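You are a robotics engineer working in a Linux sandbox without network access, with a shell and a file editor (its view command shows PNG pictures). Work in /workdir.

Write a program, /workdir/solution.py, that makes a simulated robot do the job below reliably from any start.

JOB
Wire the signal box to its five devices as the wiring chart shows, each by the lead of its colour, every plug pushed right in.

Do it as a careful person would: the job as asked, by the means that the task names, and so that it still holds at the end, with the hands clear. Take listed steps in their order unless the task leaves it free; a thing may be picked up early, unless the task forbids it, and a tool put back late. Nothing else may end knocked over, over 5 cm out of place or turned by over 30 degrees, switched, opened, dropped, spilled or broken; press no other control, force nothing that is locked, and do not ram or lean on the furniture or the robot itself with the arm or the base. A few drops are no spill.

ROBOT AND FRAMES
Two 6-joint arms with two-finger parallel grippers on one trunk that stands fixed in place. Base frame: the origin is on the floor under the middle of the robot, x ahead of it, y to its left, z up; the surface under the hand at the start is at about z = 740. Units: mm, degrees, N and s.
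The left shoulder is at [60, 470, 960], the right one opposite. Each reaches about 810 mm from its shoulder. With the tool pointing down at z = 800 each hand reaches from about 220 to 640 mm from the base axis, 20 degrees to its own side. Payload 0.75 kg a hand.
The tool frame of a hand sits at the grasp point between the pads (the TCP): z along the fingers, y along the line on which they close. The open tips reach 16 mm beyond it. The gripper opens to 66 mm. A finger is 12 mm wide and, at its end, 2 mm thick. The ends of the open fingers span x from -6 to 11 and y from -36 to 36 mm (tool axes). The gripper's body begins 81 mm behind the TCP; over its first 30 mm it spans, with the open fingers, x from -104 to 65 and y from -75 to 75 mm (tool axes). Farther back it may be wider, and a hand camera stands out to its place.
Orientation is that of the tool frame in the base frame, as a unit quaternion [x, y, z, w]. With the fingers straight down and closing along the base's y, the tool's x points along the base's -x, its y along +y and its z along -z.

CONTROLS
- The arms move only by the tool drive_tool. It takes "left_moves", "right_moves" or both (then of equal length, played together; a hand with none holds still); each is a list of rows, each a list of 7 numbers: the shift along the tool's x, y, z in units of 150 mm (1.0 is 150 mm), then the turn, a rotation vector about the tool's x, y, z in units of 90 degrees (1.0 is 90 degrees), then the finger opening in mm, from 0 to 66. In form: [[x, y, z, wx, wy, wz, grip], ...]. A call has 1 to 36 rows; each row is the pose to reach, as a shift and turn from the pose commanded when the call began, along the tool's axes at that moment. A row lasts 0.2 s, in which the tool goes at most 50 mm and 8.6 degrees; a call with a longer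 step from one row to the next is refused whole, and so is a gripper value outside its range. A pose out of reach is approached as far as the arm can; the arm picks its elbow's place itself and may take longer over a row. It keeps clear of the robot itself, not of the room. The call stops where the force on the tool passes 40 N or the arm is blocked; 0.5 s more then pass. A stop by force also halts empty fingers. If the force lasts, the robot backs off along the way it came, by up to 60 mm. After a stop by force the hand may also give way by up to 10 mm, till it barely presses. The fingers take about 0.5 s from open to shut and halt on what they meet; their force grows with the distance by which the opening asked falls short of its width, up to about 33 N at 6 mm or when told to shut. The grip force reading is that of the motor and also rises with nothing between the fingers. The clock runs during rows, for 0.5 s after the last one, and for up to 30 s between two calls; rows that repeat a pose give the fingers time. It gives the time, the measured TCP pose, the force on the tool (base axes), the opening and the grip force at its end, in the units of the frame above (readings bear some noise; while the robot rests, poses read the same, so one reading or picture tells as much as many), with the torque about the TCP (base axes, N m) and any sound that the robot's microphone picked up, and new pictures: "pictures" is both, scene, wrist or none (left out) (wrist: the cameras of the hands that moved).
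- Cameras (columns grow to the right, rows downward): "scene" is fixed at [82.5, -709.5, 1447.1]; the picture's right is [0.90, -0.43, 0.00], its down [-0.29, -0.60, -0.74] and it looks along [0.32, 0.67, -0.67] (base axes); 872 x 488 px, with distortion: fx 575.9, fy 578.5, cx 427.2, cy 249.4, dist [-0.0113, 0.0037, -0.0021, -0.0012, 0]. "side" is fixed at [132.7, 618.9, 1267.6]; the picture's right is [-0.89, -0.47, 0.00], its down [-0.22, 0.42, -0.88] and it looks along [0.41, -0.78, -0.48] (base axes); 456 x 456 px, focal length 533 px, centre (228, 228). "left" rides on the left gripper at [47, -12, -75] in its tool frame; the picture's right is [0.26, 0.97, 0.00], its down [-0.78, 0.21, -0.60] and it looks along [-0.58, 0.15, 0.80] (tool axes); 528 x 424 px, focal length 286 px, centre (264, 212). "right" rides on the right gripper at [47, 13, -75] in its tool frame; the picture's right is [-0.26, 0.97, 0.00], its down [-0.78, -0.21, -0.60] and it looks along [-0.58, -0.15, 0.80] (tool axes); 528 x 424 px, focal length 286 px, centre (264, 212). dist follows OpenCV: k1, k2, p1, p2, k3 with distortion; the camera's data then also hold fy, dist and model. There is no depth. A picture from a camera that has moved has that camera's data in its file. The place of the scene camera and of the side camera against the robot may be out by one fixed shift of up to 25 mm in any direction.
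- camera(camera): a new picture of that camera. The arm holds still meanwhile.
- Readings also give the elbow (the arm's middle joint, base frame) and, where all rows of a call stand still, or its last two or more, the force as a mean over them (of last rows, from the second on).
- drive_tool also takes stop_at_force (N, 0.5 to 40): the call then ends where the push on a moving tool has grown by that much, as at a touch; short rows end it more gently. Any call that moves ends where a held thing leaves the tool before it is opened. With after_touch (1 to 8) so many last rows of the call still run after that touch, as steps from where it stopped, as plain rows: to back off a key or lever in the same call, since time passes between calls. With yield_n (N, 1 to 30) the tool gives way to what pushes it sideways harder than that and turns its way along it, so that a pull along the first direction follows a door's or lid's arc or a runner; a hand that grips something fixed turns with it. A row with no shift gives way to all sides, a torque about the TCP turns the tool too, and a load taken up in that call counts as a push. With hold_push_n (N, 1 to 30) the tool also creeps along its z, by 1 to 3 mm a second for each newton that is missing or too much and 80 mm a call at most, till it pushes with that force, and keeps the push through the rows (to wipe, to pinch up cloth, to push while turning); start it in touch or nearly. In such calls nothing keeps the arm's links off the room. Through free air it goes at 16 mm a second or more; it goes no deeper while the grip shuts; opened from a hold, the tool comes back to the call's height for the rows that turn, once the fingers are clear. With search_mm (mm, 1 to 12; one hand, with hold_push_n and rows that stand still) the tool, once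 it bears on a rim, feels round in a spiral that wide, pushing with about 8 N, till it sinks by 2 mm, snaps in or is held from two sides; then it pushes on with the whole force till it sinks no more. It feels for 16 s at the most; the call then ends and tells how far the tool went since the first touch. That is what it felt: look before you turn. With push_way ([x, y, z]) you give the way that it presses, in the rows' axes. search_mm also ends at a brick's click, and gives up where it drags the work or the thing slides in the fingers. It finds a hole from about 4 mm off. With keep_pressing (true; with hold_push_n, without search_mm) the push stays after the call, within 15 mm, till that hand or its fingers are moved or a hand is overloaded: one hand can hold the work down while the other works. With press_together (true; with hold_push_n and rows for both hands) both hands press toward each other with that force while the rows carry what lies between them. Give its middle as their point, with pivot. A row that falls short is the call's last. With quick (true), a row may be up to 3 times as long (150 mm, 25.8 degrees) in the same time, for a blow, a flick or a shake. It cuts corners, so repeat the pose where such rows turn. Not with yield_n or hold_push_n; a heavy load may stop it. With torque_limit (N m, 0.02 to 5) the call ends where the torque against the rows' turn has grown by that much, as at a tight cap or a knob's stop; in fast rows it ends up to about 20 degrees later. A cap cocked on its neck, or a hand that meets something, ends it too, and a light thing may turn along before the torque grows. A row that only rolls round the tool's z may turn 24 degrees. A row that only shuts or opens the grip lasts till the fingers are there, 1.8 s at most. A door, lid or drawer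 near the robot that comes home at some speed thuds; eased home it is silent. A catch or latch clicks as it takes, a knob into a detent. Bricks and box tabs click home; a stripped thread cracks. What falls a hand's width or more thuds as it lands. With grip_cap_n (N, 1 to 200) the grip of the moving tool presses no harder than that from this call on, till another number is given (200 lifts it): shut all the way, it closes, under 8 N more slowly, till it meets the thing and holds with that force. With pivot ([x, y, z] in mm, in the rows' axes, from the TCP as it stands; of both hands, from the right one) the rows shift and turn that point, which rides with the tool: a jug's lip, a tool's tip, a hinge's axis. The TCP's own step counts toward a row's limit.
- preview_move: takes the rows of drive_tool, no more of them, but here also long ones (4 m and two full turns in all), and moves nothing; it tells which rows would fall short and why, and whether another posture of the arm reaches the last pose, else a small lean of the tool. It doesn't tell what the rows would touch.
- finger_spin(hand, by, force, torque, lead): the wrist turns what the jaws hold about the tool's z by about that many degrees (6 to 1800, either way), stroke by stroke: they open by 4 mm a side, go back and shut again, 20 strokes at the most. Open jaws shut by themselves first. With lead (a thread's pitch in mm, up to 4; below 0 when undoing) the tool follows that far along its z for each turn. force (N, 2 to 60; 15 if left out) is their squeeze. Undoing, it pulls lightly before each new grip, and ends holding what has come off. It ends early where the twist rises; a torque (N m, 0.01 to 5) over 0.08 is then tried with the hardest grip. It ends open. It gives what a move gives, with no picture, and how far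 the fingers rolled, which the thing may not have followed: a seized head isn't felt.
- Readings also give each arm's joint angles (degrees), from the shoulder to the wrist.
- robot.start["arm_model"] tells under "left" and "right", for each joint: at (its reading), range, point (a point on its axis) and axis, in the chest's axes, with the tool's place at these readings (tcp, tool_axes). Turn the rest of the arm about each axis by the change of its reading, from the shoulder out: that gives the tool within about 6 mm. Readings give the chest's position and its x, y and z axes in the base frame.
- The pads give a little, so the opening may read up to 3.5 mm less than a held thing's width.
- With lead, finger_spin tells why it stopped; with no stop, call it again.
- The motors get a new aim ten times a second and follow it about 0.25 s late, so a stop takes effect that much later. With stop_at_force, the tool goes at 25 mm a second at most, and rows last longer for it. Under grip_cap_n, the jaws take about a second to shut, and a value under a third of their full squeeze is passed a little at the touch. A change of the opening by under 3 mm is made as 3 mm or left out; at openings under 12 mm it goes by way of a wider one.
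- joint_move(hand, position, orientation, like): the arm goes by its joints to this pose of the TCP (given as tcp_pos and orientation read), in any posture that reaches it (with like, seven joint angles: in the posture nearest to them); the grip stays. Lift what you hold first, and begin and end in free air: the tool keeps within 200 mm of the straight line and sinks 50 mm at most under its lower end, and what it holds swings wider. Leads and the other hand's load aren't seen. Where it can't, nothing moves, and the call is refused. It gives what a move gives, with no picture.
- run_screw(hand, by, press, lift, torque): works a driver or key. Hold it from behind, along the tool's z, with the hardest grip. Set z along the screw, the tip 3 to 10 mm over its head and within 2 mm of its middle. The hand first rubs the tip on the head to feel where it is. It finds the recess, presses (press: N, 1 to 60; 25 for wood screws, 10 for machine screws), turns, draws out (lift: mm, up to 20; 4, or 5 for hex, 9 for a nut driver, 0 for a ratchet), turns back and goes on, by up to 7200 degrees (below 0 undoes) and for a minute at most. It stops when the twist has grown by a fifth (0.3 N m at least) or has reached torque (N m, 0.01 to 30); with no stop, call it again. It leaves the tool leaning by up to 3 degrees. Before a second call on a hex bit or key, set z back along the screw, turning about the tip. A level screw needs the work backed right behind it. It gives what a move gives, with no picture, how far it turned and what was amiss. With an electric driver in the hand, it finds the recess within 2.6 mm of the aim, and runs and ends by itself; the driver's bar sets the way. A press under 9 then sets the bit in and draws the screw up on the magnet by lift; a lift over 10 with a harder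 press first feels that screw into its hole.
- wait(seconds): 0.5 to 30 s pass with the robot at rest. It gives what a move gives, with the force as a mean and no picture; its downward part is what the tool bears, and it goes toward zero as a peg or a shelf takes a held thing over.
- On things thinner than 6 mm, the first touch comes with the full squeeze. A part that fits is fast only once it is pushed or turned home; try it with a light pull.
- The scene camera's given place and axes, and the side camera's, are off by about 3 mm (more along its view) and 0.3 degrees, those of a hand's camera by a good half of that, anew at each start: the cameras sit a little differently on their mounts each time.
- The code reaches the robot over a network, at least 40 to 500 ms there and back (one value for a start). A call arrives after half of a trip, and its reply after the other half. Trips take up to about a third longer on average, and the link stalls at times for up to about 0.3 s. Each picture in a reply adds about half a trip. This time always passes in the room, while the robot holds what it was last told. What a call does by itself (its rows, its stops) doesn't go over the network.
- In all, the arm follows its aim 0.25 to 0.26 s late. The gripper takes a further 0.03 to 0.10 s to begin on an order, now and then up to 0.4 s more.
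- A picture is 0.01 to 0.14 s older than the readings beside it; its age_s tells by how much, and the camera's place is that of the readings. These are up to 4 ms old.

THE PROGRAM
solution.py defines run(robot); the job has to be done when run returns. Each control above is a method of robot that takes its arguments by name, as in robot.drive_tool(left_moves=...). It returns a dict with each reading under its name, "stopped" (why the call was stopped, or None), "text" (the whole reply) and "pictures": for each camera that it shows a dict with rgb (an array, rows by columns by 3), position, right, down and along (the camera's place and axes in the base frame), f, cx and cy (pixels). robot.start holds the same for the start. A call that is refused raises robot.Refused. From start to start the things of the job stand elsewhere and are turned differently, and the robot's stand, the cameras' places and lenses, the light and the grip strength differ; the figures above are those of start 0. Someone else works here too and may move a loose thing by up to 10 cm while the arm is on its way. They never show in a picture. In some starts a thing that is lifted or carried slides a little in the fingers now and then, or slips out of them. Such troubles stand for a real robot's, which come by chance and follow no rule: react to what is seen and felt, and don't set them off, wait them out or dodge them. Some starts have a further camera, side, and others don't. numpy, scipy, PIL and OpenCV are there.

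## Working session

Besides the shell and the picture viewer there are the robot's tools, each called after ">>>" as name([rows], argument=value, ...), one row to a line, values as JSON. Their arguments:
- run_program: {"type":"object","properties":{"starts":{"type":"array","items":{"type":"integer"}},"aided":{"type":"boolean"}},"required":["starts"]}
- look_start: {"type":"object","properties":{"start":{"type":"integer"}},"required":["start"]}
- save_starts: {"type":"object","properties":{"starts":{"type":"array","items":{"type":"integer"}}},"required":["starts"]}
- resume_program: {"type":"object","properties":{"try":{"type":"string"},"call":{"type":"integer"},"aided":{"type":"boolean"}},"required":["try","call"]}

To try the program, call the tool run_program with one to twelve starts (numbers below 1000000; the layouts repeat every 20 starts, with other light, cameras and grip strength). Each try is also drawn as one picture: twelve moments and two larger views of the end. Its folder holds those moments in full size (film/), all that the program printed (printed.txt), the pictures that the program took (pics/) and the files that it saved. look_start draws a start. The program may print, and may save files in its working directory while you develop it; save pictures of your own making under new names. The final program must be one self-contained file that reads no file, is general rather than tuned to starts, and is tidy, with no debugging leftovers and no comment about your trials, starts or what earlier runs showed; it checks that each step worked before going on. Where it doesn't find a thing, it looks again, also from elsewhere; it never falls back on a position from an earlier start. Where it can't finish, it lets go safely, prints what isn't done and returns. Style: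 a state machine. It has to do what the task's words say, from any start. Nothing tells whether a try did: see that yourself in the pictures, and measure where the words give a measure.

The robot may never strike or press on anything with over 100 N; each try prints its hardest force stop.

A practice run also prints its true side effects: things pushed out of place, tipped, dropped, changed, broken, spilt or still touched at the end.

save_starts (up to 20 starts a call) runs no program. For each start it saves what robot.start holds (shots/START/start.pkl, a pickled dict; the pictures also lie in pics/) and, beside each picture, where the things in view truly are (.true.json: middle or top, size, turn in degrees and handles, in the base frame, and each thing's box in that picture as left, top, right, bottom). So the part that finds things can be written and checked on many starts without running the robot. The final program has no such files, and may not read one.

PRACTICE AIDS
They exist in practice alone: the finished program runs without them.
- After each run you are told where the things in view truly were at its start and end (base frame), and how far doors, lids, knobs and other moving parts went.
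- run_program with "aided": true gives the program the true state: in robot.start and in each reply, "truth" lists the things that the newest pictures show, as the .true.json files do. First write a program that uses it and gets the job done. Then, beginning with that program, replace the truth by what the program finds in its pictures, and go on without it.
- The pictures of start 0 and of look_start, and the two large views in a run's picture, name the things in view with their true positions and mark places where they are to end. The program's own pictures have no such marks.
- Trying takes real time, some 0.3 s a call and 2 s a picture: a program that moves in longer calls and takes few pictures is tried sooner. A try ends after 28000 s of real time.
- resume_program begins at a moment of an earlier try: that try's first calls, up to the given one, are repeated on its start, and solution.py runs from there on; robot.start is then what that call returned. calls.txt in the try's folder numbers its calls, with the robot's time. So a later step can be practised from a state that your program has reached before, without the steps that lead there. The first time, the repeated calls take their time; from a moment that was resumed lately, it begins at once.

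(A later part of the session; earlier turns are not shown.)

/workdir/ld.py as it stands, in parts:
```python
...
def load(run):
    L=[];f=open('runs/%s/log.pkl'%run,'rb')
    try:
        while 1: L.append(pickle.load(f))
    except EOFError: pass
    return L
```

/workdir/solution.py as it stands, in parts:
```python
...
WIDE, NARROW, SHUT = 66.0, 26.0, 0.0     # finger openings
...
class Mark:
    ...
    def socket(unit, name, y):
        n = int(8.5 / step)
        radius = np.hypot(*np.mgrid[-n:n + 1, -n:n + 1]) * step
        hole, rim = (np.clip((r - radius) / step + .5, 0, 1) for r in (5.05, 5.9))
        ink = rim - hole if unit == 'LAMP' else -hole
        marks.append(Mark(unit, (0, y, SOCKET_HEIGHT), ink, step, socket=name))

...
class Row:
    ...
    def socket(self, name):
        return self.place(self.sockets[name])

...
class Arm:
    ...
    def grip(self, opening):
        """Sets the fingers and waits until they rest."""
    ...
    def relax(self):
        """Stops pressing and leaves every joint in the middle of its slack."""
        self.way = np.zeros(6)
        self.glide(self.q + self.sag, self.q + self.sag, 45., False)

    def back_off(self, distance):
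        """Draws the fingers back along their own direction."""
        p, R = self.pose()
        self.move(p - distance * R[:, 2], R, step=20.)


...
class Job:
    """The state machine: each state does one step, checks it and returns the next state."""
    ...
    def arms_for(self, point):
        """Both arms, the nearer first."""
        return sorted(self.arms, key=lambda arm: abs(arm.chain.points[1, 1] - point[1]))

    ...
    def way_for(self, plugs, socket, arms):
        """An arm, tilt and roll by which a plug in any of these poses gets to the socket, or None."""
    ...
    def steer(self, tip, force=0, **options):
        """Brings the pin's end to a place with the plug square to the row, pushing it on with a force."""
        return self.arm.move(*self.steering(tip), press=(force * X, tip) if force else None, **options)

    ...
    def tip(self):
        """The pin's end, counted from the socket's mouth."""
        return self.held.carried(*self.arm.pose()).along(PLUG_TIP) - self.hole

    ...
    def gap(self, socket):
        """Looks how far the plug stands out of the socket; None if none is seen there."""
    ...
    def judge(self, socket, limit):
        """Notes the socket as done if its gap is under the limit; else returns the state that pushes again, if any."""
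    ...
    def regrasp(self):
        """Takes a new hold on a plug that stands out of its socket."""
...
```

>>> run_program(starts=[1030,1031,1032,1033,1034,1035,1036,1037,1038,1039])

```text
start 1030: the program ran to its end; ended at 881 s after 544 calls; force stops 0; side effects: none; picture: runs/045_start1030/film.png
truly, at the start (base frame, mm): green lead middle [354.0, 142.0, 745.0]; green plug middle [460.0, 226.0, 748.0], turned -67.0 degrees; green plug middle [485.0, 167.0, 748.0], turned -60.0 degrees; yellow lead middle [332.0, 121.0, 745.0]; yellow plug middle [468.0, 96.0, 748.0], turned -111.0 degrees; yellow plug middle [431.0, 32.0, 748.0], turned -116.0 degrees; blue lead middle [287.0, -305.0, 744.0]; blue plug middle [391.0, -220.0, 748.0], turned -69.0 degrees; blue plug middle [421.0, -282.0, 748.0], turned -65.0 degrees; orange lead middle [371.0, -11.0, 743.0]; orange plug middle [505.0, -14.0, 748.0], turned -105.0 degrees; orange plug middle [488.0, -77.0, 748.0], turned -105.0 degrees; red lead middle [282.0, -318.0, 746.0]; red plug middle [405.0, -371.0, 748.0], turned -128.0 degrees; red plug middle [366.0, -424.0, 748.0], turned -129.0 degrees; wiring chart middle [747.0, -113.0, 908.0], turned -90.0 degrees
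truly, at the end (base frame, mm): green lead middle [406.0, 8.0, 762.0]; green plug middle [533.0, 60.0, 782.0], turned -90.0 degrees; green plug middle [533.0, -40.0, 782.0], turned -89.0 degrees; yellow lead middle [446.0, -18.0, 765.0]; yellow plug middle [533.0, 150.0, 782.0], turned -89.0 degrees; yellow plug middle [533.0, -120.0, 782.0], turned -89.0 degrees; blue lead middle [425.0, -213.0, 758.0]; blue plug middle [533.0, -80.0, 782.0], turned -89.0 degrees; blue plug middle [533.0, -290.0, 782.0], turned -89.0 degrees; orange lead middle [430.0, -248.0, 764.0]; orange plug middle [533.0, -200.0, 783.0], turned -90.0 degrees; orange plug middle [533.0, -365.0, 782.0], turned -90.0 degrees; red lead middle [432.0, -283.0, 761.0]; red plug middle [533.0, -160.0, 782.0], turned -90.0 degrees; red plug middle [533.0, -440.0, 782.0], turned -90.0 degrees

start 1031: the program ran to its end; ended at 1008 s after 564 calls; force stops 1, the hardest at 40 N; side effects: none; picture: runs/045_start1031/film.png
truly, at the start (base frame, mm): green lead middle [288.0, 163.0, 743.0]; green plug middle [420.0, 189.0, 748.0], turned -93.0 degrees; green plug middle [417.0, 123.0, 748.0], turned -93.0 degrees; yellow lead middle [361.0, 0.0, 743.0]; yellow plug middle [489.0, 42.0, 748.0], turned -86.0 degrees; yellow plug middle [493.0, -24.0, 748.0], turned -86.0 degrees; blue lead middle [339.0, -236.0, 743.0]; blue plug middle [471.0, -265.0, 748.0], turned -116.0 degrees; blue plug middle [441.0, -324.0, 748.0], turned -116.0 degrees; orange lead middle [324.0, -111.0, 743.0]; orange plug middle [458.0, -93.0, 748.0], turned -97.0 degrees; orange plug middle [450.0, -159.0, 748.0], turned -97.0 degrees; red lead middle [335.0, -394.0, 743.0]; red plug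 middle [466.0, -365.0, 748.0], turned -92.0 degrees; red plug middle [464.0, -431.0, 748.0], turned -92.0 degrees
truly, at the end (base frame, mm): green lead middle [405.0, 13.0, 762.0]; green plug middle [533.0, 60.0, 782.0], turned -90.0 degrees; green plug middle [533.0, -39.0, 782.0], turned -93.0 degrees; yellow lead middle [425.0, 16.0, 759.0]; yellow plug middle [533.0, 150.0, 782.0], turned -90.0 degrees; yellow plug middle [533.0, -120.0, 782.0], turned -91.0 degrees; blue lead middle [418.0, -197.0, 761.0]; blue plug middle [533.0, -80.0, 782.0], turned -90.0 degrees; blue plug middle [533.0, -290.0, 782.0], turned -91.0 degrees; orange lead middle [409.0, -282.0, 761.0]; orange plug middle [533.0, -200.0, 782.0], turned -91.0 degrees; orange plug middle [533.0, -365.0, 782.0], turned -90.0 degrees; red lead middle [427.0, -297.0, 761.0]; red plug middle [533.0, -160.0, 782.0], turned -91.0 degrees; red plug middle [533.0, -440.0, 782.0], turned -91.0 degrees

start 1032: the program ran to its end; ended at 746 s after 466 calls; force stops 0; side effects: none; picture: runs/045_start1032/film.png
truly, at the start (base frame, mm): green lead middle [376.0, 242.0, 743.0]; green plug middle [504.0, 203.0, 748.0], turned -121.0 degrees; green plug middle [470.0, 147.0, 748.0], turned -121.0 degrees; yellow lead middle [360.0, 32.0, 743.0]; yellow plug middle [492.0, 56.0, 748.0], turned -94.0 degrees; yellow plug middle [488.0, -9.0, 748.0], turned -94.0 degrees; blue lead middle [293.0, -289.0, 743.0]; blue plug middle [400.0, -206.0, 748.0], turned -66.0 degrees; blue plug middle [426.0, -266.0, 748.0], turned -66.0 degrees; orange lead middle [339.0, -153.0, 743.0]; orange plug middle [456.0, -87.0, 748.0], turned -75.0 degrees; orange plug middle [473.0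, -151.0, 748.0], turned -75.0 degrees; red lead middle [302.0, -423.0, 743.0]; red plug middle [430.0, -383.0, 748.0], turned -87.0 degrees; red plug middle [434.0, -449.0, 748.0], turned -87.0 degrees; wiring chart middle [766.0, -130.0, 908.0], turned -93.0 degrees
truly, at the end (base frame, mm): green lead middle [406.0, 8.0, 762.0]; green plug middle [533.0, 60.0, 781.0], turned -90.0 degrees; green plug middle [533.0, -40.0, 782.0], turned -90.0 degrees; yellow lead middle [425.0, 14.0, 758.0]; yellow plug middle [533.0, 150.0, 781.0], turned -89.0 degrees; yellow plug middle [533.0, -120.0, 782.0], turned -90.0 degrees; blue lead middle [414.0, -185.0, 760.0]; blue plug middle [533.0, -80.0, 782.0], turned -90.0 degrees; blue plug middle [533.0, -290.0, 782.0], turned -90.0 degrees; orange lead middle [409.0, -281.0, 761.0]; orange plug middle [533.0, -200.0, 782.0], turned -89.0 degrees; orange plug middle [533.0, -365.0, 782.0], turned -90.0 degrees; red lead middle [426.0, -300.0, 765.0]; red plug middle [533.0, -160.0, 782.0], turned -90.0 degrees; red plug middle [534.0, -440.0, 782.0], turned -90.0 degrees

start 1033: the program ran to its end; ended at 1201 s after 590 calls; force stops 1, the hardest at 40 N; side effects: none; picture: runs/045_start1033/film.png
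truly, at the start (base frame, mm): green lead middle [325.0, 119.0, 744.0]; green plug middle [444.0, 180.0, 748.0], turned -76.0 degrees; green plug middle [461.0, 116.0, 748.0], turned -79.0 degrees; yellow lead middle [283.0, 49.0, 744.0]; yellow plug middle [413.0, 12.0, 748.0], turned -119.0 degrees; yellow plug middle [380.0, -45.0, 748.0], turned -121.0 degrees; blue lead middle [303.0, -255.0, 743.0]; blue plug middle [433.0, -220.0, 748.0], turned -89.0 degrees; blue plug middle [434.0, -286.0, 748.0], turned -89.0 degrees; orange lead middle [349.0, -91.0, 743.0]; orange plug middle [484.0, -85.0, 748.0], turned -102.0 degrees; orange plug middle [470.0, -150.0, 748.0], turned -102.0 degrees; red lead middle [365.0, -467.0, 743.0]; red plug middle [462.0, -373.0, 748.0], turned -60.0 degrees; red plug middle [495.0, -431.0, 748.0], turned -60.0 degrees
truly, at the end (base frame, mm): green lead middle [421.0, 27.0, 760.0]; green plug middle [533.0, -40.0, 782.0], turned 90.0 degrees; green plug middle [533.0, 60.0, 782.0], turned -90.0 degrees; yellow lead middle [425.0, 15.0, 762.0]; yellow plug middle [534.0, 150.0, 782.0], turned -90.0 degrees; yellow plug middle [533.0, -120.0, 782.0], turned -90.0 degrees; blue lead middle [414.0, -186.0, 761.0]; blue plug middle [533.0, -80.0, 782.0], turned -90.0 degrees; blue plug middle [533.0, -290.0, 782.0], turned -90.0 degrees; orange lead middle [410.0, -280.0, 759.0]; orange plug middle [533.0, -200.0, 782.0], turned -90.0 degrees; orange plug middle [533.0, -365.0, 782.0], turned -90.0 degrees; red lead middle [425.0, -300.0, 767.0]; red plug middle [533.0, -160.0, 782.0], turned -89.0 degrees; red plug middle [533.0, -440.0, 782.0], turned -90.0 degrees

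start 1034: the program ran to its end; ended at 801 s after 505 calls; force stops 0; side effects: none; picture: runs/045_start1034/film.png
truly, at the start (base frame, mm): green lead middle [347.0, 127.0, 743.0]; green plug middle [466.0, 189.0, 748.0], turned -77.0 degrees; green plug middle [481.0, 124.0, 748.0], turned -77.0 degrees; yellow lead middle [306.0, 26.0, 743.0]; yellow plug middle [432.0, 75.0, 748.0], turned -83.0 degrees; yellow plug middle [440.0, 9.0, 748.0], turned -83.0 degrees; blue lead middle [293.0, -250.0, 743.0]; blue plug middle [426.0, -232.0, 748.0], turned -97.0 degrees; blue plug middle [418.0, -298.0, 748.0], turned -97.0 degrees; orange lead middle [312.0, -136.0, 743.0]; orange plug middle [439.0, -91.0, 748.0], turned -85.0 degrees; orange plug middle [445.0, -157.0, 748.0], turned -85.0 degrees; red lead middle [336.0, -365.0, 743.0]; red plug middle [470.0, -350.0, 748.0], turned -98.0 degrees; red plug middle [461.0, -416.0, 748.0], turned -98.0 degrees
truly, at the end (base frame, mm): green lead middle [406.0, 10.0, 762.0]; green plug middle [533.0, 60.0, 782.0], turned -89.0 degrees; green plug middle [533.0, -39.0, 782.0], turned -92.0 degrees; yellow lead middle [425.0, 14.0, 760.0]; yellow plug middle [533.0, 150.0, 782.0], turned -89.0 degrees; yellow plug middle [533.0, -120.0, 782.0], turned -90.0 degrees; blue lead middle [417.0, -201.0, 763.0]; blue plug middle [534.0, -80.0, 782.0], turned -90.0 degrees; blue plug middle [534.0, -290.0, 782.0], turned -90.0 degrees; orange lead middle [426.0, -276.0, 761.0]; orange plug middle [533.0, -200.0, 782.0], turned 89.0 degrees; orange plug middle [533.0, -365.0, 782.0], turned -91.0 degrees; red lead middle [428.0, -304.0, 762.0]; red plug middle [533.0, -160.0, 782.0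], turned -90.0 degrees; red plug middle [533.0, -440.0, 782.0], turned -91.0 degrees

start 1035: the program ran to its end; ended at 960 s after 559 calls; force stops 0; side effects: none; picture: runs/045_start1035/film.png
truly, at the start (base frame, mm): green lead middle [363.0, 176.0, 743.0]; green plug middle [495.0, 201.0, 748.0], turned -93.0 degrees; green plug middle [492.0, 135.0, 748.0], turned -93.0 degrees; yellow lead middle [282.0, 14.0, 743.0]; yellow plug middle [411.0, 43.0, 748.0], turned -93.0 degrees; yellow plug middle [413.0, -18.0, 748.0], turned -93.0 degrees; blue lead middle [346.0, -200.0, 743.0]; blue plug middle [479.0, -220.0, 748.0], turned -113.0 degrees; blue plug middle [453.0, -281.0, 748.0], turned -113.0 degrees; orange lead middle [353.0, -2.0, 746.0]; orange plug middle [501.0, -18.0, 748.0], turned -107.0 degrees; orange plug middle [447.0, -80.0, 748.0], turned -106.0 degrees; red lead middle [364.0, -427.0, 743.0]; red plug middle [487.0, -372.0, 748.0], turned -80.0 degrees; red plug middle [498.0, -437.0, 748.0], turned -80.0 degrees
truly, at the end (base frame, mm): green lead middle [406.0, 14.0, 761.0]; green plug middle [533.0, 60.0, 782.0], turned -89.0 degrees; green plug middle [533.0, -40.0, 782.0], turned -91.0 degrees; yellow lead middle [424.0, 16.0, 765.0]; yellow plug middle [533.0, 150.0, 782.0], turned -90.0 degrees; yellow plug middle [533.0, -120.0, 782.0], turned -91.0 degrees; blue lead middle [415.0, -184.0, 759.0]; blue plug middle [533.0, -80.0, 782.0], turned -91.0 degrees; blue plug middle [533.0, -290.0, 782.0], turned -90.0 degrees; orange lead middle [409.0, -282.0, 762.0]; orange plug middle [533.0, -200.0, 782.0], turned -91.0 degrees; orange plug middle [533.0, -365.0, 782.0], turned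 -90.0 degrees; red lead middle [427.0, -299.0, 762.0]; red plug middle [533.0, -160.0, 782.0], turned -91.0 degrees; red plug middle [533.0, -440.0, 782.0], turned -91.0 degrees

start 1036: the program ran to its end; ended at 1047 s after 562 calls; force stops 0; side effects: none; picture: runs/045_start1036/film.png
truly, at the start (base frame, mm): green lead middle [272.0, 9.0, 743.0]; green plug middle [379.0, 90.0, 748.0], turned -67.0 degrees; green plug middle [405.0, 30.0, 748.0], turned -65.0 degrees; yellow lead middle [373.0, 41.0, 744.0]; yellow plug middle [495.0, 101.0, 748.0], turned -111.0 degrees; yellow plug middle [471.0, 39.0, 748.0], turned -111.0 degrees; blue lead middle [269.0, -236.0, 746.0]; blue plug middle [393.0, -184.0, 748.0], turned -75.0 degrees; blue plug middle [403.0, -243.0, 748.0], turned -82.0 degrees; orange lead middle [370.0, -248.0, 743.0]; orange plug middle [469.0, -156.0, 748.0], turned -61.0 degrees; orange plug middle [500.0, -215.0, 748.0], turned -62.0 degrees; red lead middle [284.0, -291.0, 744.0]; red plug middle [417.0, -322.0, 748.0], turned -118.0 degrees; red plug middle [384.0, -379.0, 748.0], turned -115.0 degrees
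truly, at the end (base frame, mm): green lead middle [406.0, 6.0, 760.0]; green plug middle [533.0, 60.0, 782.0], turned -90.0 degrees; green plug middle [533.0, -40.0, 782.0], turned -90.0 degrees; yellow lead middle [465.0, 0.0, 773.0]; yellow plug middle [533.0, 150.0, 782.0], turned -89.0 degrees; yellow plug middle [533.0, -120.0, 782.0], turned -150.0 degrees; blue lead middle [432.0, -184.0, 766.0]; blue plug middle [534.0, -290.0, 782.0], turned -90.0 degrees; blue plug middle [533.0, -80.0, 782.0], turned -90.0 degrees; orange lead middle [412.0, -283.0, 773.0]; orange plug middle [533.0, -365.0, 782.0], turned 54.0 degrees; orange plug middle [533.0, -200.0, 782.0], turned -51.0 degrees; red lead middle [426.0, -298.0, 763.0]; red plug middle [533.0, -160.0, 782.0], turned -90.0 degrees; red plug middle [533.0, -440.0, 782.0], turned -91.0 degrees

start 1037: the program ran to its end; ended at 792 s after 462 calls; force stops 0; side effects: none; picture: runs/045_start1037/film.png
truly, at the start (base frame, mm): green lead middle [365.0, 115.0, 745.0]; green plug middle [457.0, 196.0, 748.0], turned -66.0 degrees; green plug middle [496.0, 167.0, 748.0], turned -58.0 degrees; yellow lead middle [280.0, 48.0, 745.0]; yellow plug middle [400.0, 4.0, 748.0], turned -130.0 degrees; yellow plug middle [373.0, -57.0, 748.0], turned -123.0 degrees; blue lead middle [315.0, -215.0, 743.0]; blue plug middle [450.0, -209.0, 748.0], turned -101.0 degrees; blue plug middle [437.0, -273.0, 748.0], turned -101.0 degrees; orange lead middle [362.0, 37.0, 743.0]; orange plug middle [492.0, 2.0, 748.0], turned -124.0 degrees; orange plug middle [458.0, -57.0, 748.0], turned -117.0 degrees; red lead middle [294.0, -377.0, 743.0]; red plug middle [429.0, -377.0, 748.0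], turned -104.0 degrees; red plug middle [413.0, -441.0, 748.0], turned -104.0 degrees
truly, at the end (base frame, mm): green lead middle [447.0, 68.0, 765.0]; green plug middle [533.0, 60.0, 782.0], turned -89.0 degrees; green plug middle [532.0, -39.0, 782.0], turned -94.0 degrees; yellow lead middle [436.0, 23.0, 772.0]; yellow plug middle [533.0, 150.0, 782.0], turned 90.0 degrees; yellow plug middle [533.0, -120.0, 782.0], turned -90.0 degrees; blue lead middle [416.0, -188.0, 760.0]; blue plug middle [533.0, -80.0, 782.0], turned -90.0 degrees; blue plug middle [533.0, -290.0, 782.0], turned -90.0 degrees; orange lead middle [411.0, -273.0, 760.0]; orange plug middle [533.0, -200.0, 782.0], turned -90.0 degrees; orange plug middle [533.0, -365.0, 782.0], turned -90.0 degrees; red lead middle [427.0, -300.0, 761.0]; red plug middle [533.0, -160.0, 782.0], turned -90.0 degrees; red plug middle [533.0, -440.0, 782.0], turned -91.0 degrees

start 1038: the program ran to its end; ended at 730 s after 470 calls; force stops 0; side effects: none; picture: runs/045_start1038/film.png
truly, at the start (base frame, mm): green lead middle [354.0, 81.0, 745.0]; green plug middle [460.0, 155.0, 748.0], turned -76.0 degrees; green plug middle [493.0, 94.0, 748.0], turned -70.0 degrees; yellow lead middle [352.0, 45.0, 744.0]; yellow plug middle [481.0, 27.0, 748.0], turned -111.0 degrees; yellow plug middle [469.0, -23.0, 748.0], turned -107.0 degrees; blue lead middle [347.0, -257.0, 743.0]; blue plug middle [482.0, -259.0, 748.0], turned -105.0 degrees; blue plug middle [465.0, -323.0, 748.0], turned -105.0 degrees; orange lead middle [332.0, -113.0, 743.0]; orange plug middle [466.0, -95.0, 748.0], turned -97.0 degrees; orange plug middle [458.0, -161.0, 748.0], turned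 -97.0 degrees; red lead middle [297.0, -465.0, 743.0]; red plug middle [397.0, -374.0, 748.0], turned -62.0 degrees; red plug middle [428.0, -432.0, 748.0], turned -62.0 degrees; stores carton middle [794.0, -437.0, 771.0], turned -89.0 degrees
truly, at the end (base frame, mm): green lead middle [444.0, 61.0, 768.0]; green plug middle [533.0, 60.0, 782.0], turned -90.0 degrees; green plug middle [533.0, -39.0, 782.0], turned -92.0 degrees; yellow lead middle [432.0, 12.0, 762.0]; yellow plug middle [533.0, 150.0, 782.0], turned -90.0 degrees; yellow plug middle [533.0, -120.0, 782.0], turned -91.0 degrees; blue lead middle [422.0, -209.0, 765.0]; blue plug middle [533.0, -80.0, 782.0], turned -90.0 degrees; blue plug middle [533.0, -290.0, 782.0], turned -90.0 degrees; orange lead middle [416.0, -257.0, 762.0]; orange plug middle [533.0, -200.0, 782.0], turned -90.0 degrees; orange plug middle [533.0, -365.0, 782.0], turned -91.0 degrees; red lead middle [431.0, -281.0, 768.0]; red plug middle [533.0, -160.0, 782.0], turned -90.0 degrees; red plug middle [533.0, -440.0, 782.0], turned -91.0 degrees

start 1039: the program ran to its end; ended at 1162 s after 667 calls; force stops 2, the hardest at 44 N; side effects: none; picture: runs/045_start1039/film.png
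truly, at the start (base frame, mm): green lead middle [271.0, -7.0, 743.0]; green plug middle [368.0, 86.0, 748.0], turned -60.0 degrees; green plug middle [401.0, 28.0, 748.0], turned -60.0 degrees; yellow lead middle [377.0, 102.0, 747.0]; yellow plug middle [505.0, 63.0, 748.0], turned -126.0 degrees; yellow plug middle [467.0, 9.0, 748.0], turned -126.0 degrees; blue lead middle [324.0, -283.0, 743.0]; blue plug middle [429.0, -200.0, 748.0], turned -66.0 degrees; blue plug middle [456.0, -260.0, 748.0], turned -69.0 degrees; orange lead middle [302.0, -131.0, 743.0]; orange plug middle [430.0, -90.0, 748.0], turned -86.0 degrees; orange plug middle [434.0, -155.0, 748.0], turned -86.0 degrees; red lead middle [285.0, -323.0, 745.0]; red plug middle [414.0, -360.0, 748.0], turned -120.0 degrees; red plug middle [382.0, -417.0, 748.0], turned -119.0 degrees; wiring chart middle [757.0, -105.0, 908.0], turned -89.0 degrees
truly, at the end (base frame, mm): green lead middle [418.0, -20.0, 765.0]; green plug middle [533.0, 60.0, 783.0], turned 2.0 degrees; green plug middle [533.0, -40.0, 783.0], turned -90.0 degrees; yellow lead middle [425.0, 9.0, 767.0]; yellow plug middle [533.0, 150.0, 782.0], turned -89.0 degrees; yellow plug middle [533.0, -120.0, 782.0], turned -90.0 degrees; blue lead middle [414.0, -185.0, 760.0]; blue plug middle [533.0, -80.0, 782.0], turned -90.0 degrees; blue plug middle [533.0, -290.0, 782.0], turned -91.0 degrees; orange lead middle [409.0, -282.0, 761.0]; orange plug middle [533.0, -200.0, 782.0], turned -91.0 degrees; orange plug middle [533.0, -365.0, 782.0], turned -91.0 degrees; red lead middle [426.0, -298.0, 765.0]; red plug middle [533.0, -160.0, 782.0], turned -90.0 degrees; red plug middle [533.0, -440.0, 782.0], turned -91.0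 degrees
```

View /workdir/runs/045_start1037/film.png

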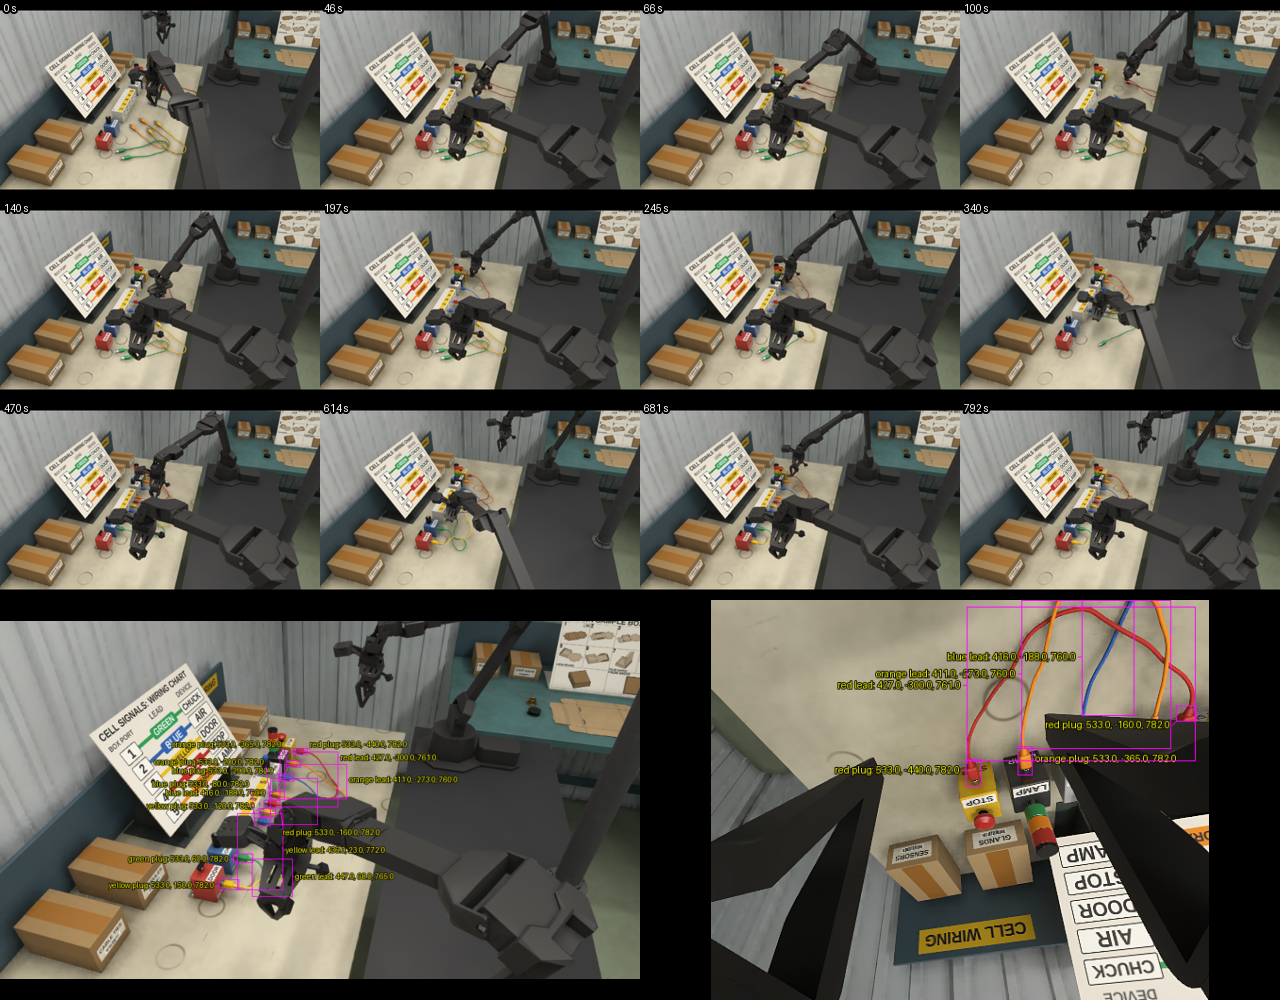

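```bash
cd /workdir; for s in 30 31 32 33 34 35 36 37 38 39; do echo -n "$s: printed $(wc -c < runs/045_start10$s/printed.txt) joint_moves $(grep -c joint_move runs/045_start10$s/calls.txt); "; done; echo; ls runs/045_start1037/pics | tail -12; tail -3 runs/045_start1037/calls.txt; cat odd.py sheet.py; sed -n 1,40p src/c_plug.py
```

```text
30: printed 0 joint_moves 0; 31: printed 0 joint_moves 1; 32: printed 0 joint_moves 0; 33: printed 0 joint_moves 1; 34: printed 0 joint_moves 0; 35: printed 0 joint_moves 1; 36: printed 0 joint_moves 0; 37: printed 0 joint_moves 1; 38: printed 0 joint_moves 0; 39: printed 0 joint_moves 0; 
506_right.json
506_right.png
507_right.json
507_right.png
508_right.json
508_right.png
510_left.json
510_left.png
511_left.json
511_left.png
512_left.json
512_left.png
460 788.0 s drive_tool
461 789.5 s drive_tool
462 792.1 s drive_tool
"""the states of a run that are not part of a plain first-time success"""
import sys,re,glob
for run in sys.argv[1:]:
  for f in sorted(glob.glob('runs/%s*/states.txt'%run)):
    print('==',f[5:-11]);S=[l for l in open(f).read().split('\n') if l]
    k=0
    while k<len(S):
        w=[l[6:].split()[0] if not l.strip().startswith(('gap','END')) else 'gap' for l in S[k:k+10]]
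        if w==['choose','approach','plan','grasp','carry','aim','feel','push','gap','release'] and '> choose' in S[k+9] and 'snap True' in S[k+7] and not 'None' in S[k+8]:
            c=int(re.search(r'(\d+)c',S[k+6]).group(1));pin=re.search(r'own \S+(.*)',S[k+1]).group(1);wd=float(S[k+3].split()[-1])
            ang=[float(x) for x in re.findall(r'\[(.*?)\]',S[k+5])[-1].split()]
            if c>20 or 'CROSS' in pin or int(re.search(r'\[ *(\d+)',pin).group(1))>7 or wd>16.8 or max(map(abs,ang))>6: print('  ok',S[k+1][:6],re.search(r'\w+->\w+',S[k+1]).group(0),pin,'w',wd,ang,'feel',c)
            k+=10;continue
        l=S[k];k+=1
        if re.search(r'choose .*> approach|carry  .*> aim|lay_down .*> let_go|let_go .*> choose|survey|learn_wiring|release .*> choose',l) or re.match(r' +gap \S+ (-|0\.)',l): continue
        print(re.sub(r' +',' ',re.sub(r' +\d+\.\ds',' ',l))[:150])
import sys,glob,cv2,numpy as np,os
run,a,b=sys.argv[1],int(sys.argv[2]),int(sys.argv[3]); n=int(sys.argv[4]) if len(sys.argv)>4 else 5
F=[f for f in sorted(glob.glob('runs/%s/pics/*.png'%run)) if a<=int(os.path.basename(f).split('_')[0])<=b]
w=1900//n;h=w*424//528;T=[]
for f in F:
    im=cv2.resize(cv2.imread(f),(w,h),interpolation=cv2.INTER_AREA);cv2.putText(im,os.path.basename(f)[:-4],(4,16),0,.55,(255,255,255),2);T.append(im)
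while len(T)%n: T.append(0*T[0])
cv2.imwrite('v/z.png',np.vstack([np.hstack(T[i:i+n]) for i in range(0,len(T),n)]));print(len(F))
# ------------------------------------------------------------------ plugs

PLUG_HALF = 8.0         # half the body's thickness
PLUG_TIP = 22.5         # from the plug's middle to the end of its pin
PIN_LENGTH = 10.0
BODY_MIDDLE = -10.0     # along the plug from its middle
BOOT_END = -33.0
BODY, BOOT, NUT, CABLE = -9.5, -31., 7.5, -45.     # where it may be gripped
HOLDS = BODY, BOOT, NUT, CABLE
LEAD_LENGTH = 440.0
HARMLESS = .07          # share of a finger's landing place that leads may take
RING = np.array([(np.cos(a), np.sin(a)) for a in np.arange(12) * np.pi / 6])


def rounded_box(first, last, half, radius):
    """Points on the skin of a box with rounded edges."""
    ways = [(np.sin(a), np.cos(a) * c, np.cos(a) * s) for a in np.radians([-90, -60, -30, 0, 30, 60, 90]) for c, s in RING]
    ways, inner = np.round(ways, 6), half - radius
    return np.array([(x, y, z) + radius * w for w in ways
                     for x in (first + radius, last - radius) for y in (-inner, inner) for z in (-inner, inner)
                     if w @ X * (x - (first + last) / 2) >= 0 and w @ Y * y >= 0 and w @ Z * z >= 0])


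def cone(*sections):
    return np.array([(x, r * c, r * s) for x, r in sections for c, s in RING])


RIGID_PARTS = (rounded_box(-22.5, 2.6, PLUG_HALF, 4.4), cone((-22, 5), (BOOT_END, 3)))
COLOURED_PARTS = RIGID_PARTS + (cone((BOOT_END, 2.25), (-37, 2.25)),)
CORD = cone((0, 1.9), (-30, 1.9))


class Plug:
    """A plug's pose: its middle, and its axes with x toward the pin."""

    def __init__(self, colour, middle, axes):
        self.colour, self.middle, self.axes = colour, np.array(middle, float), axes

    @property
    def heading(self):
```

```bash
cd /workdir && python - <<'EOF'
import glob,json,os,numpy as np
for f in sorted(glob.glob('runs/045_start1037/pics/*.json')):
    if f.endswith('true.json'): continue
    d=json.load(open(f)); n=int(os.path.basename(f).split('_')[0])
    if n>300: print(os.path.basename(f)[:-5], np.round(d['position']).astype(int), end=' | ')
EOF
python sheet.py 045_start1037 380 512 5
```

```text
302_right [ 411 -110  923] | 303_right [ 336 -103  894] | 305_left [271  -7 893] | 307_right [387 -98 885] | 308_right [339 -92 972] | 324_right [303   7 921] | 325_right [ 354 -178  889] | 327_right [372  -3 902] | 328_right [376 -85 894] | 348_right [211   9 922] | 350_left [251  -9 890] | 362_left [397 146 880] | 363_left [409 134 850] | 376_left [403 136 924] | 377_left [403  44 924] | 390_left [403  44 924] | 391_left [402  -7 923] | 405_left [403  -7 912] | 407_right [409 -68 920] | 419_right [409 -70 920] | 420_right [ 410 -425  927] | 433_right [ 409 -429  926] | 434_right [ 411 -355  921] | 446_right [ 409 -354  923] | 448_right [ 410 -280  921] | 460_right [ 411 -281  925] | 461_right [ 408 -189  918] | 474_right [ 411 -189  923] | 475_right [ 410 -150  921] | 487_right [ 410 -149  923] | 488_right [ 411 -109  922] | 501_right [ 410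 -109  922] | 502_right [ 410 -427  927] | 503_right [ 410 -354  922] | 504_right [ 409 -281  921] | 505_right [ 411 -190  922] | 506_right [ 408 -150  921] | 507_right [ 413 -110  921] | 508_right [409 -69 920] | 510_left [402  -6 913] | 511_left [402  44 919] | 512_left [403 133 924] | 27
```

View /workdir/v/z.png

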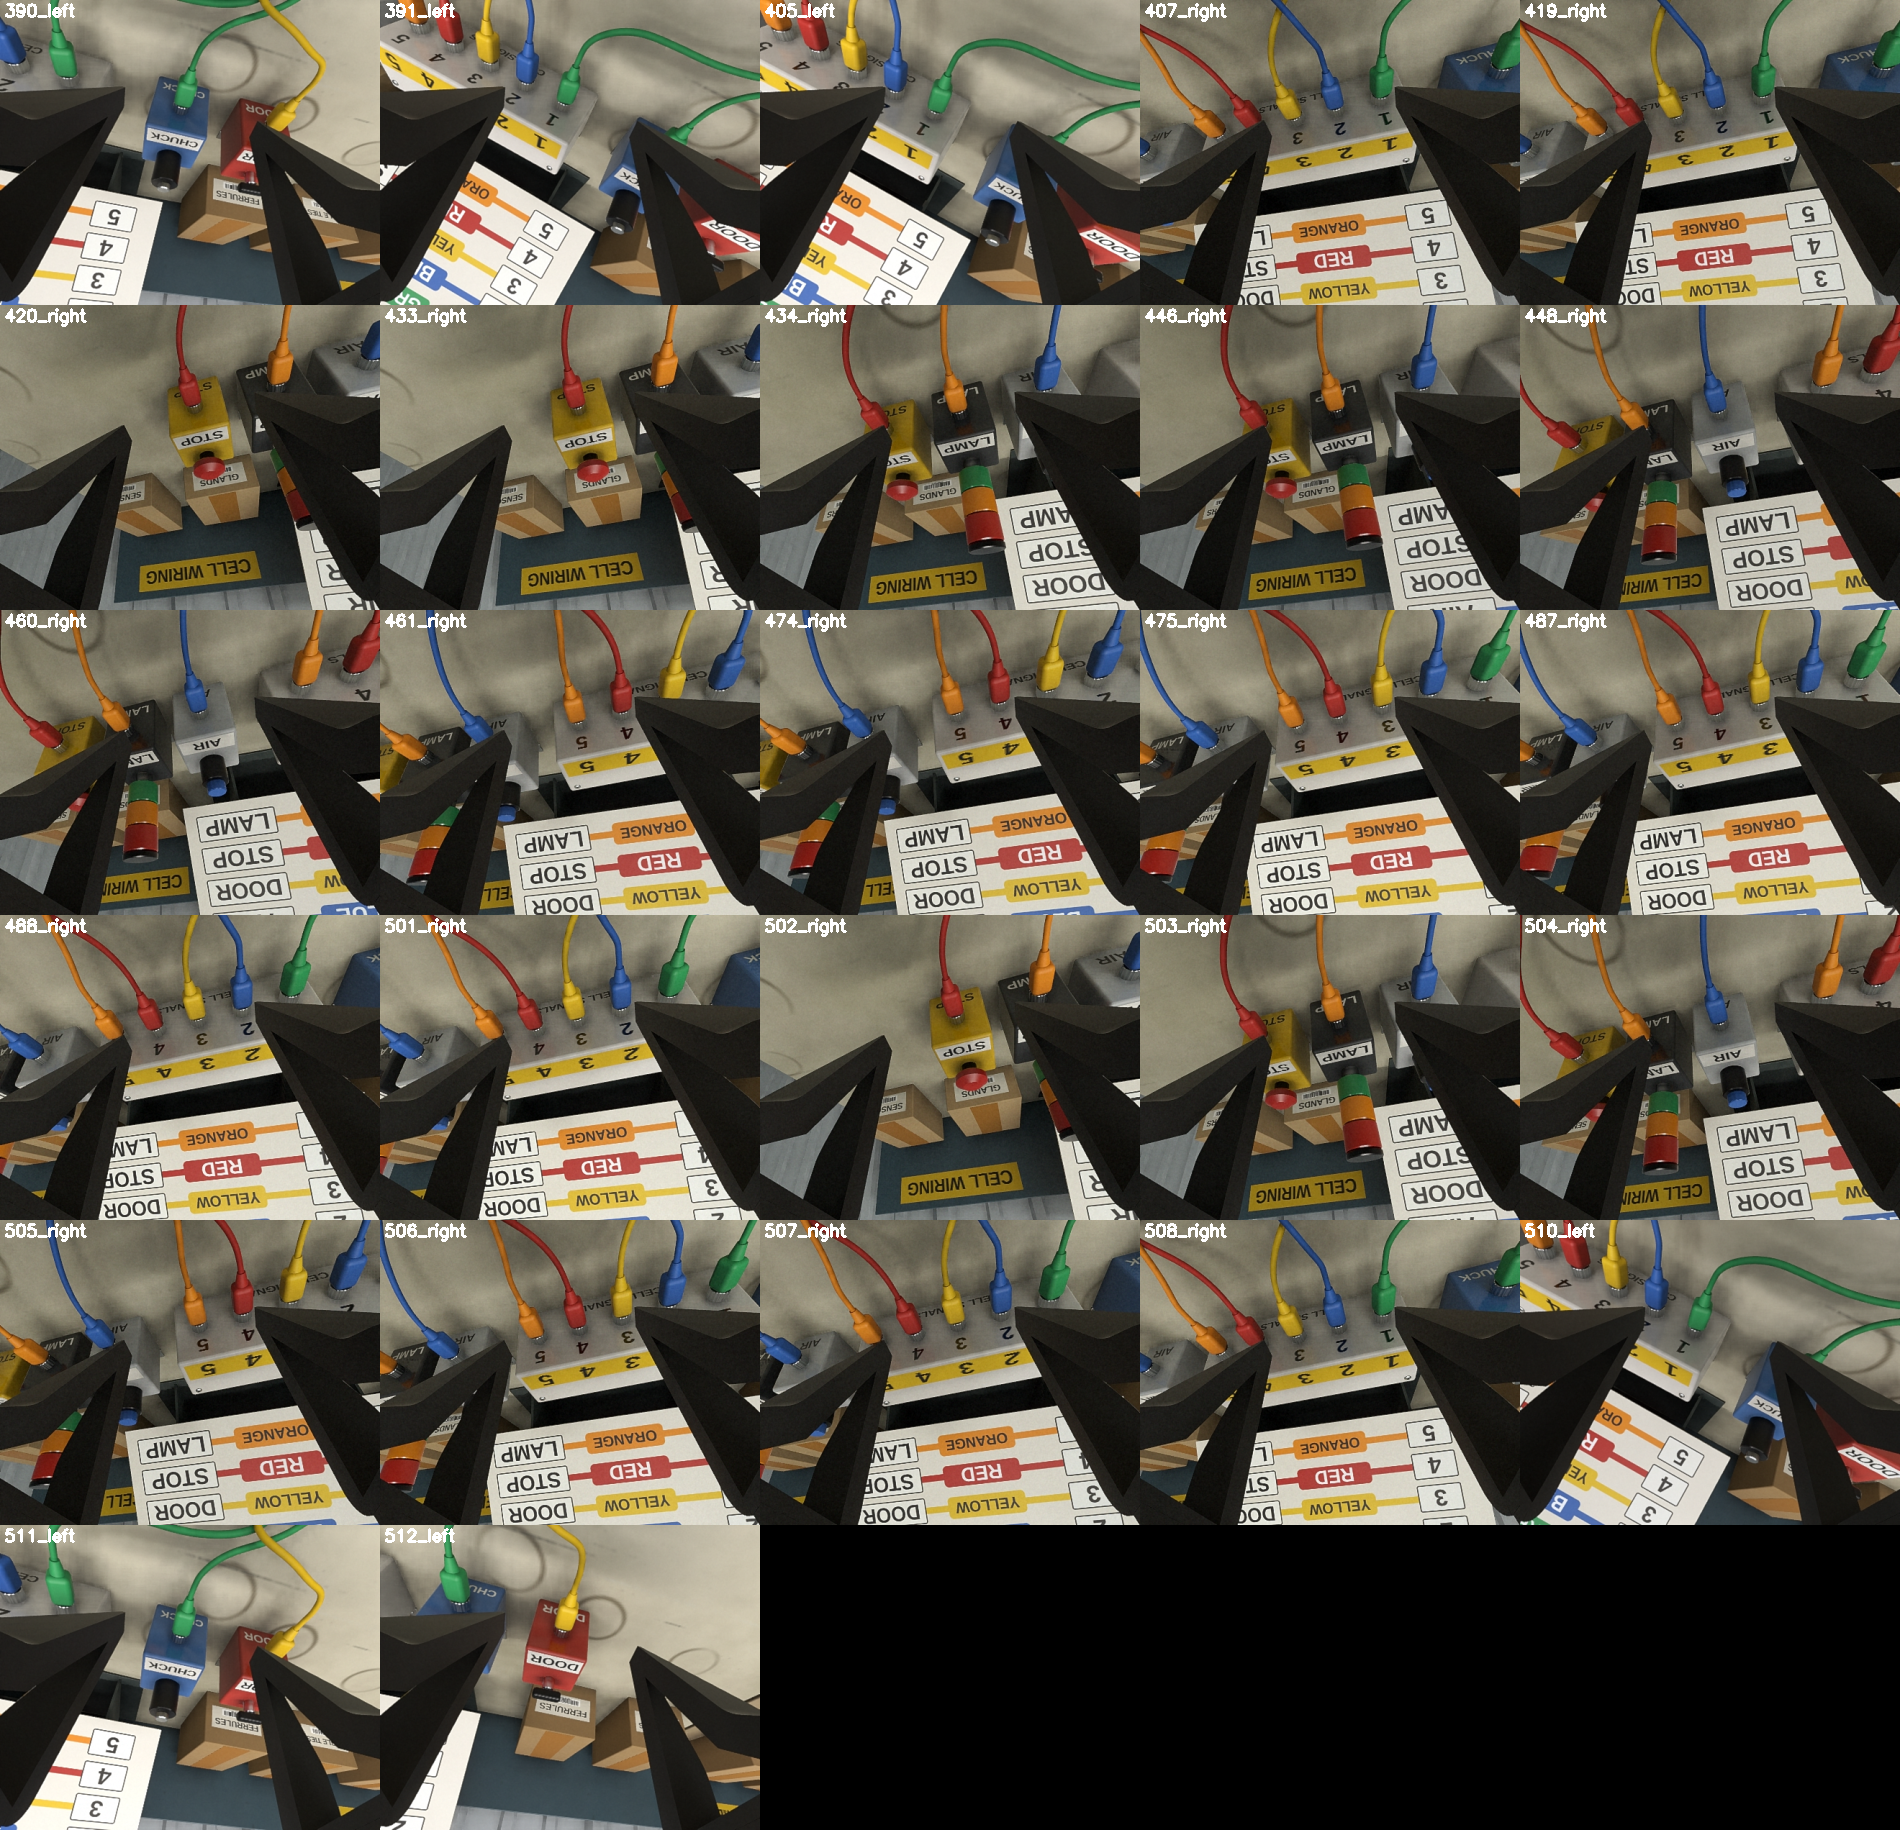

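```bash
cd /workdir && cat > /tmp/probe_tail.py <<'EOF'

class Keep:
    def __init__(s, r): s.r = r; s.start = s.last = r.start; s.Refused = r.Refused; s.truth = None
    def __getattr__(s, n):
        def call(**k):
            s.last = getattr(s.r, n)(**k)
            if s.last.get('truth'): s.truth = s.last['truth']
            return s.last
        return call
def run(robot):
    np.set_printoptions(precision=2, suppress=True)
    robot = Keep(robot); j = Job(robot)
    def green(t):
        T = robot.truth
        if isinstance(T, dict): T = sum((v for v in T.values() if isinstance(v, list)), [])
        print(t, [{k: v for k, v in x.items() if k in ('middle', 'turn', 'turned', 'state')} for x in T if 'green plug' in str(x.get('name'))])
    s = j.survey
    while s != j.choose: s = s()
    j.ways['1'] = j.way_for([], '1', j.arms_for(j.row.socket('1')))
    print('gap', j.gap('1')); green('before')
    print([x for x in robot.truth if 'green plug' in str(x)][:1])
    j.judge('1', -np.inf); j.regrasp(); print('gripped, tip', j.tip())
    line = j.tip() * (Y + Z)
    for force in (6, 12, 16, 20, 23, 26):
        try:
            j.steer(j.hole + line + (j.tip()[0] + 1) * X, force, picture=True)
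        except Trouble as t:
            print('stop'); break
        green('%d N tip %.2f snap %s' % (force, j.tip()[0], j.arm.snapped))
    j.arm.relax(); j.arm.grip(NARROW); j.arm.back_off(45)
    print('gap', j.gap('1')); green('after')
EOF
cat src/*.py /tmp/probe_tail.py > solution.py; python -m py_compile solution.py && echo ok
```

```text
ok
```

>>> resume_program(try="045_start1037", call=462, aided=true)

```text
start 1037: the program crashed; ended at 915 s after 35 calls; force stops 0; side effects: none; picture: runs/046_start1037/film.png
truly, at the start (base frame, mm): green lead middle [365.0, 115.0, 745.0]; green plug middle [457.0, 196.0, 748.0], turned -66.0 degrees; green plug middle [496.0, 167.0, 748.0], turned -58.0 degrees; yellow lead middle [280.0, 48.0, 745.0]; yellow plug middle [400.0, 4.0, 748.0], turned -130.0 degrees; yellow plug middle [373.0, -57.0, 748.0], turned -123.0 degrees; blue lead middle [315.0, -215.0, 743.0]; blue plug middle [450.0, -209.0, 748.0], turned -101.0 degrees; blue plug middle [437.0, -273.0, 748.0], turned -101.0 degrees; orange lead middle [362.0, 37.0, 743.0]; orange plug middle [492.0, 2.0, 748.0], turned -124.0 degrees; orange plug middle [458.0, -57.0, 748.0], turned -117.0 degrees; red lead middle [294.0, -377.0, 743.0]; red plug middle [429.0, -377.0, 748.0], turned -104.0 degrees; red plug middle [413.0, -441.0, 748.0], turned -104.0 degrees
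truly, at the end (base frame, mm): green lead middle [447.0, 68.0, 765.0]; green plug middle [533.0, 60.0, 782.0], turned -89.0 degrees; green plug middle [532.0, -39.0, 782.0], turned -94.0 degrees; yellow lead middle [436.0, 23.0, 772.0]; yellow plug middle [533.0, 150.0, 782.0], turned 90.0 degrees; yellow plug middle [533.0, -120.0, 782.0], turned -90.0 degrees; blue lead middle [416.0, -188.0, 760.0]; blue plug middle [533.0, -80.0, 782.0], turned -90.0 degrees; blue plug middle [533.0, -290.0, 782.0], turned -90.0 degrees; orange lead middle [411.0, -273.0, 760.0]; orange plug middle [533.0, -200.0, 782.0], turned -90.0 degrees; orange plug middle [533.0, -365.0, 782.0], turned -90.0 degrees; red lead middle [427.0, -300.0, 761.0]; red plug middle [533.0, -160.0, 782.0], turned -90.0 degrees; red plug middle [533.0, -440.0, 782.0], turned -91.0 degrees
Traceback (most recent call last):
  File "solution.py", line 1502, in run
    while s != j.choose: s = s()
                             ~^^
TypeError: 'NoneType' object is not callable
```

```bash
cd /workdir && cat runs/045_start1037/pics/391_left.json | cut -c1-600; echo; sed -n 335,368p runs/045_start1037/calls.txt | tr '\n' '|'; echo; grep -n joint_move runs/045_start1037/calls.txt; ls runs/045_start1037/pics/*.png | wc -l;  ls runs/045_start1037/pics/ | head -30 | tr '\n' ' '
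```

```text
{"position": [402.1, -7.0, 923.3], "right": [-0.2075, 0.8789, -0.4296], "down": [0.5106, 0.4719, 0.7187], "along": [0.8344, -0.0702, -0.5467], "f": 285.6, "cx": 264.0, "cy": 212.0, "age_s": 0.025}

335 585.6 s drive_tool|336 586.8 s drive_tool|337 587.9 s drive_tool|338 589.3 s drive_tool|339 590.6 s drive_tool|340 591.8 s drive_tool|341 593.5 s drive_tool|342 595.1 s drive_tool|343 597.4 s drive_tool|344 599.4 s drive_tool|345 600.8 s drive_tool|346 602.0 s drive_tool|347 603.3 s drive_tool|348 604.5 s drive_tool|349 605.8 s drive_tool|350 606.8 s drive_tool|351 608.3 s drive_tool|352 609.2 s joint_move|353 610.4 s drive_tool|354 611.9 s drive_tool|355 613.5 s drive_tool|356 615.1 s drive_tool|357 619.0 s drive_tool|358 622.7 s drive_tool|359 624.7 s drive_tool|360 626.1 s drive_tool|361 627.5 s drive_tool|362 628.7 s drive_tool|363 630.0 s drive_tool|364 631.2 s drive_tool|365 632.3 s drive_tool|366 633.5 s drive_tool|367 634.7 s drive_tool|368 636.6 s drive_tool|
352:352 609.2 s joint_move
98
000_left.json 000_left.png 000_right.json 000_right.png 000_scene.json 000_scene.png 000_side.json 000_side.png 001_left.json 001_left.png 002_left.json 002_left.png 004_left.json 004_left.png 007_right.json 007_right.png 008_right.json 008_right.png 010_right.json 010_right.png 011_right.json 011_right.png 013_right.json 013_right.png 015_right.json 015_right.png 016_right.json 016_right.png 031_right.json 031_right.png 
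```

```bash
cd /workdir && cat > solution.py <<'EOF'
import numpy as np
from scipy.spatial.transform import Rotation
def show(t, r):
    g = [x for x in r.get('truth') or [] if 'green plug' in str(x)]
    print(t, (r.get('stopped') or '')[:30], r['left_tcp_pos'], r['left_ft_force'], r['left_gripper_width'], [l for l in r['text'].split('\n') if l.startswith('heard')],
          [{k: v for k, v in x.items() if k not in ('name', 'box', 'size', 'boxes')} for x in g if abs(x['middle'][1] + 40) < 10])
def run(robot):
    s = robot.start
    R = Rotation.from_quat(s['left_orientation']).as_matrix()
    show('begin', dict(s, stopped=None))
    show('still', robot.drive_tool(left_moves=[[0] * 7] * 2, pictures='wrist'))
    d = R.T @ np.array([6., 0, 0]) / 150
    for k in range(7):
        r = robot.drive_tool(left_moves=[[*d, 0, 0, 0, 0]] * 2, pictures='wrist'); show('+%d' % (6 * k + 6), r)
        if r['stopped']: break
EOF
```

```text
(no output)
```

>>> resume_program(try="045_start1037", call=351, aided=true)

```text
start 1037: the program crashed; ended at 608 s after 0 calls; force stops 0; side effects: wr green plug b is still touched; picture: runs/047_start1037/film.png
truly, at the start (base frame, mm): green lead middle [365.0, 115.0, 745.0]; green plug middle [457.0, 196.0, 748.0], turned -66.0 degrees; green plug middle [496.0, 167.0, 748.0], turned -58.0 degrees; yellow lead middle [280.0, 48.0, 745.0]; yellow plug middle [400.0, 4.0, 748.0], turned -130.0 degrees; yellow plug middle [373.0, -57.0, 748.0], turned -123.0 degrees; blue lead middle [315.0, -215.0, 743.0]; blue plug middle [450.0, -209.0, 748.0], turned -101.0 degrees; blue plug middle [437.0, -273.0, 748.0], turned -101.0 degrees; orange lead middle [362.0, 37.0, 743.0]; orange plug middle [492.0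, 2.0, 748.0], turned -124.0 degrees; orange plug middle [458.0, -57.0, 748.0], turned -117.0 degrees; red lead middle [294.0, -377.0, 743.0]; red plug middle [429.0, -377.0, 748.0], turned -104.0 degrees; red plug middle [413.0, -441.0, 748.0], turned -104.0 degrees
truly, at the end (base frame, mm): green lead middle [448.0, 66.0, 766.0]; green plug middle [533.0, 60.0, 782.0], turned -89.0 degrees; green plug middle [534.0, -40.0, 782.0], turned -90.0 degrees; yellow lead middle [436.0, 22.0, 773.0]; yellow plug middle [533.0, 150.0, 782.0], turned 90.0 degrees; yellow plug middle [533.0, -120.0, 782.0], turned -90.0 degrees; blue lead middle [416.0, -188.0, 760.0]; blue plug middle [533.0, -80.0, 782.0], turned -90.0 degrees; blue plug middle [533.0, -290.0, 782.0], turned -90.0 degrees; orange lead middle [411.0, -272.0, 761.0]; orange plug middle [533.0, -200.0, 782.0], turned -90.0 degrees; orange plug middle [533.0, -365.0, 782.0], turned -91.0 degrees; red lead middle [427.0, -300.0, 761.0]; red plug middle [533.0, -160.0, 782.0], turned -90.0 degrees; red plug middle [533.0, -440.0, 782.0], turned -90.0 degrees; wiring chart middle [788.0, -144.0, 908.0], turned -93.0 degrees
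Traceback (most recent call last):
  File "solution.py", line 10, in run
    show('begin', dict(s, stopped=None))
    ~~~~^^^^^^^^^^^^^^^^^^^^^^^^^^^^^^^^
  File "solution.py", line 6, in show
    [{k: v for k, v in x.items() if k not in ('name', 'box', 'size', 'boxes')} for x in g if abs(x['middle'][1] + 40) < 10])
                                                                                                 ~^^^^^^^^^^
KeyError: 'middle'
```

```bash
cd /workdir && cat > solution.py <<'EOF'
def run(robot):
    s = robot.start
    print(s['left_tcp_pos'], s['left_orientation'], s['left_ft_force'], s['left_gripper_width'])
    r = robot.camera(camera='left')
    print([x for x in r.get('truth') or [] if 'green plug' in str(x)])
EOF
```

```text
(no output)
```

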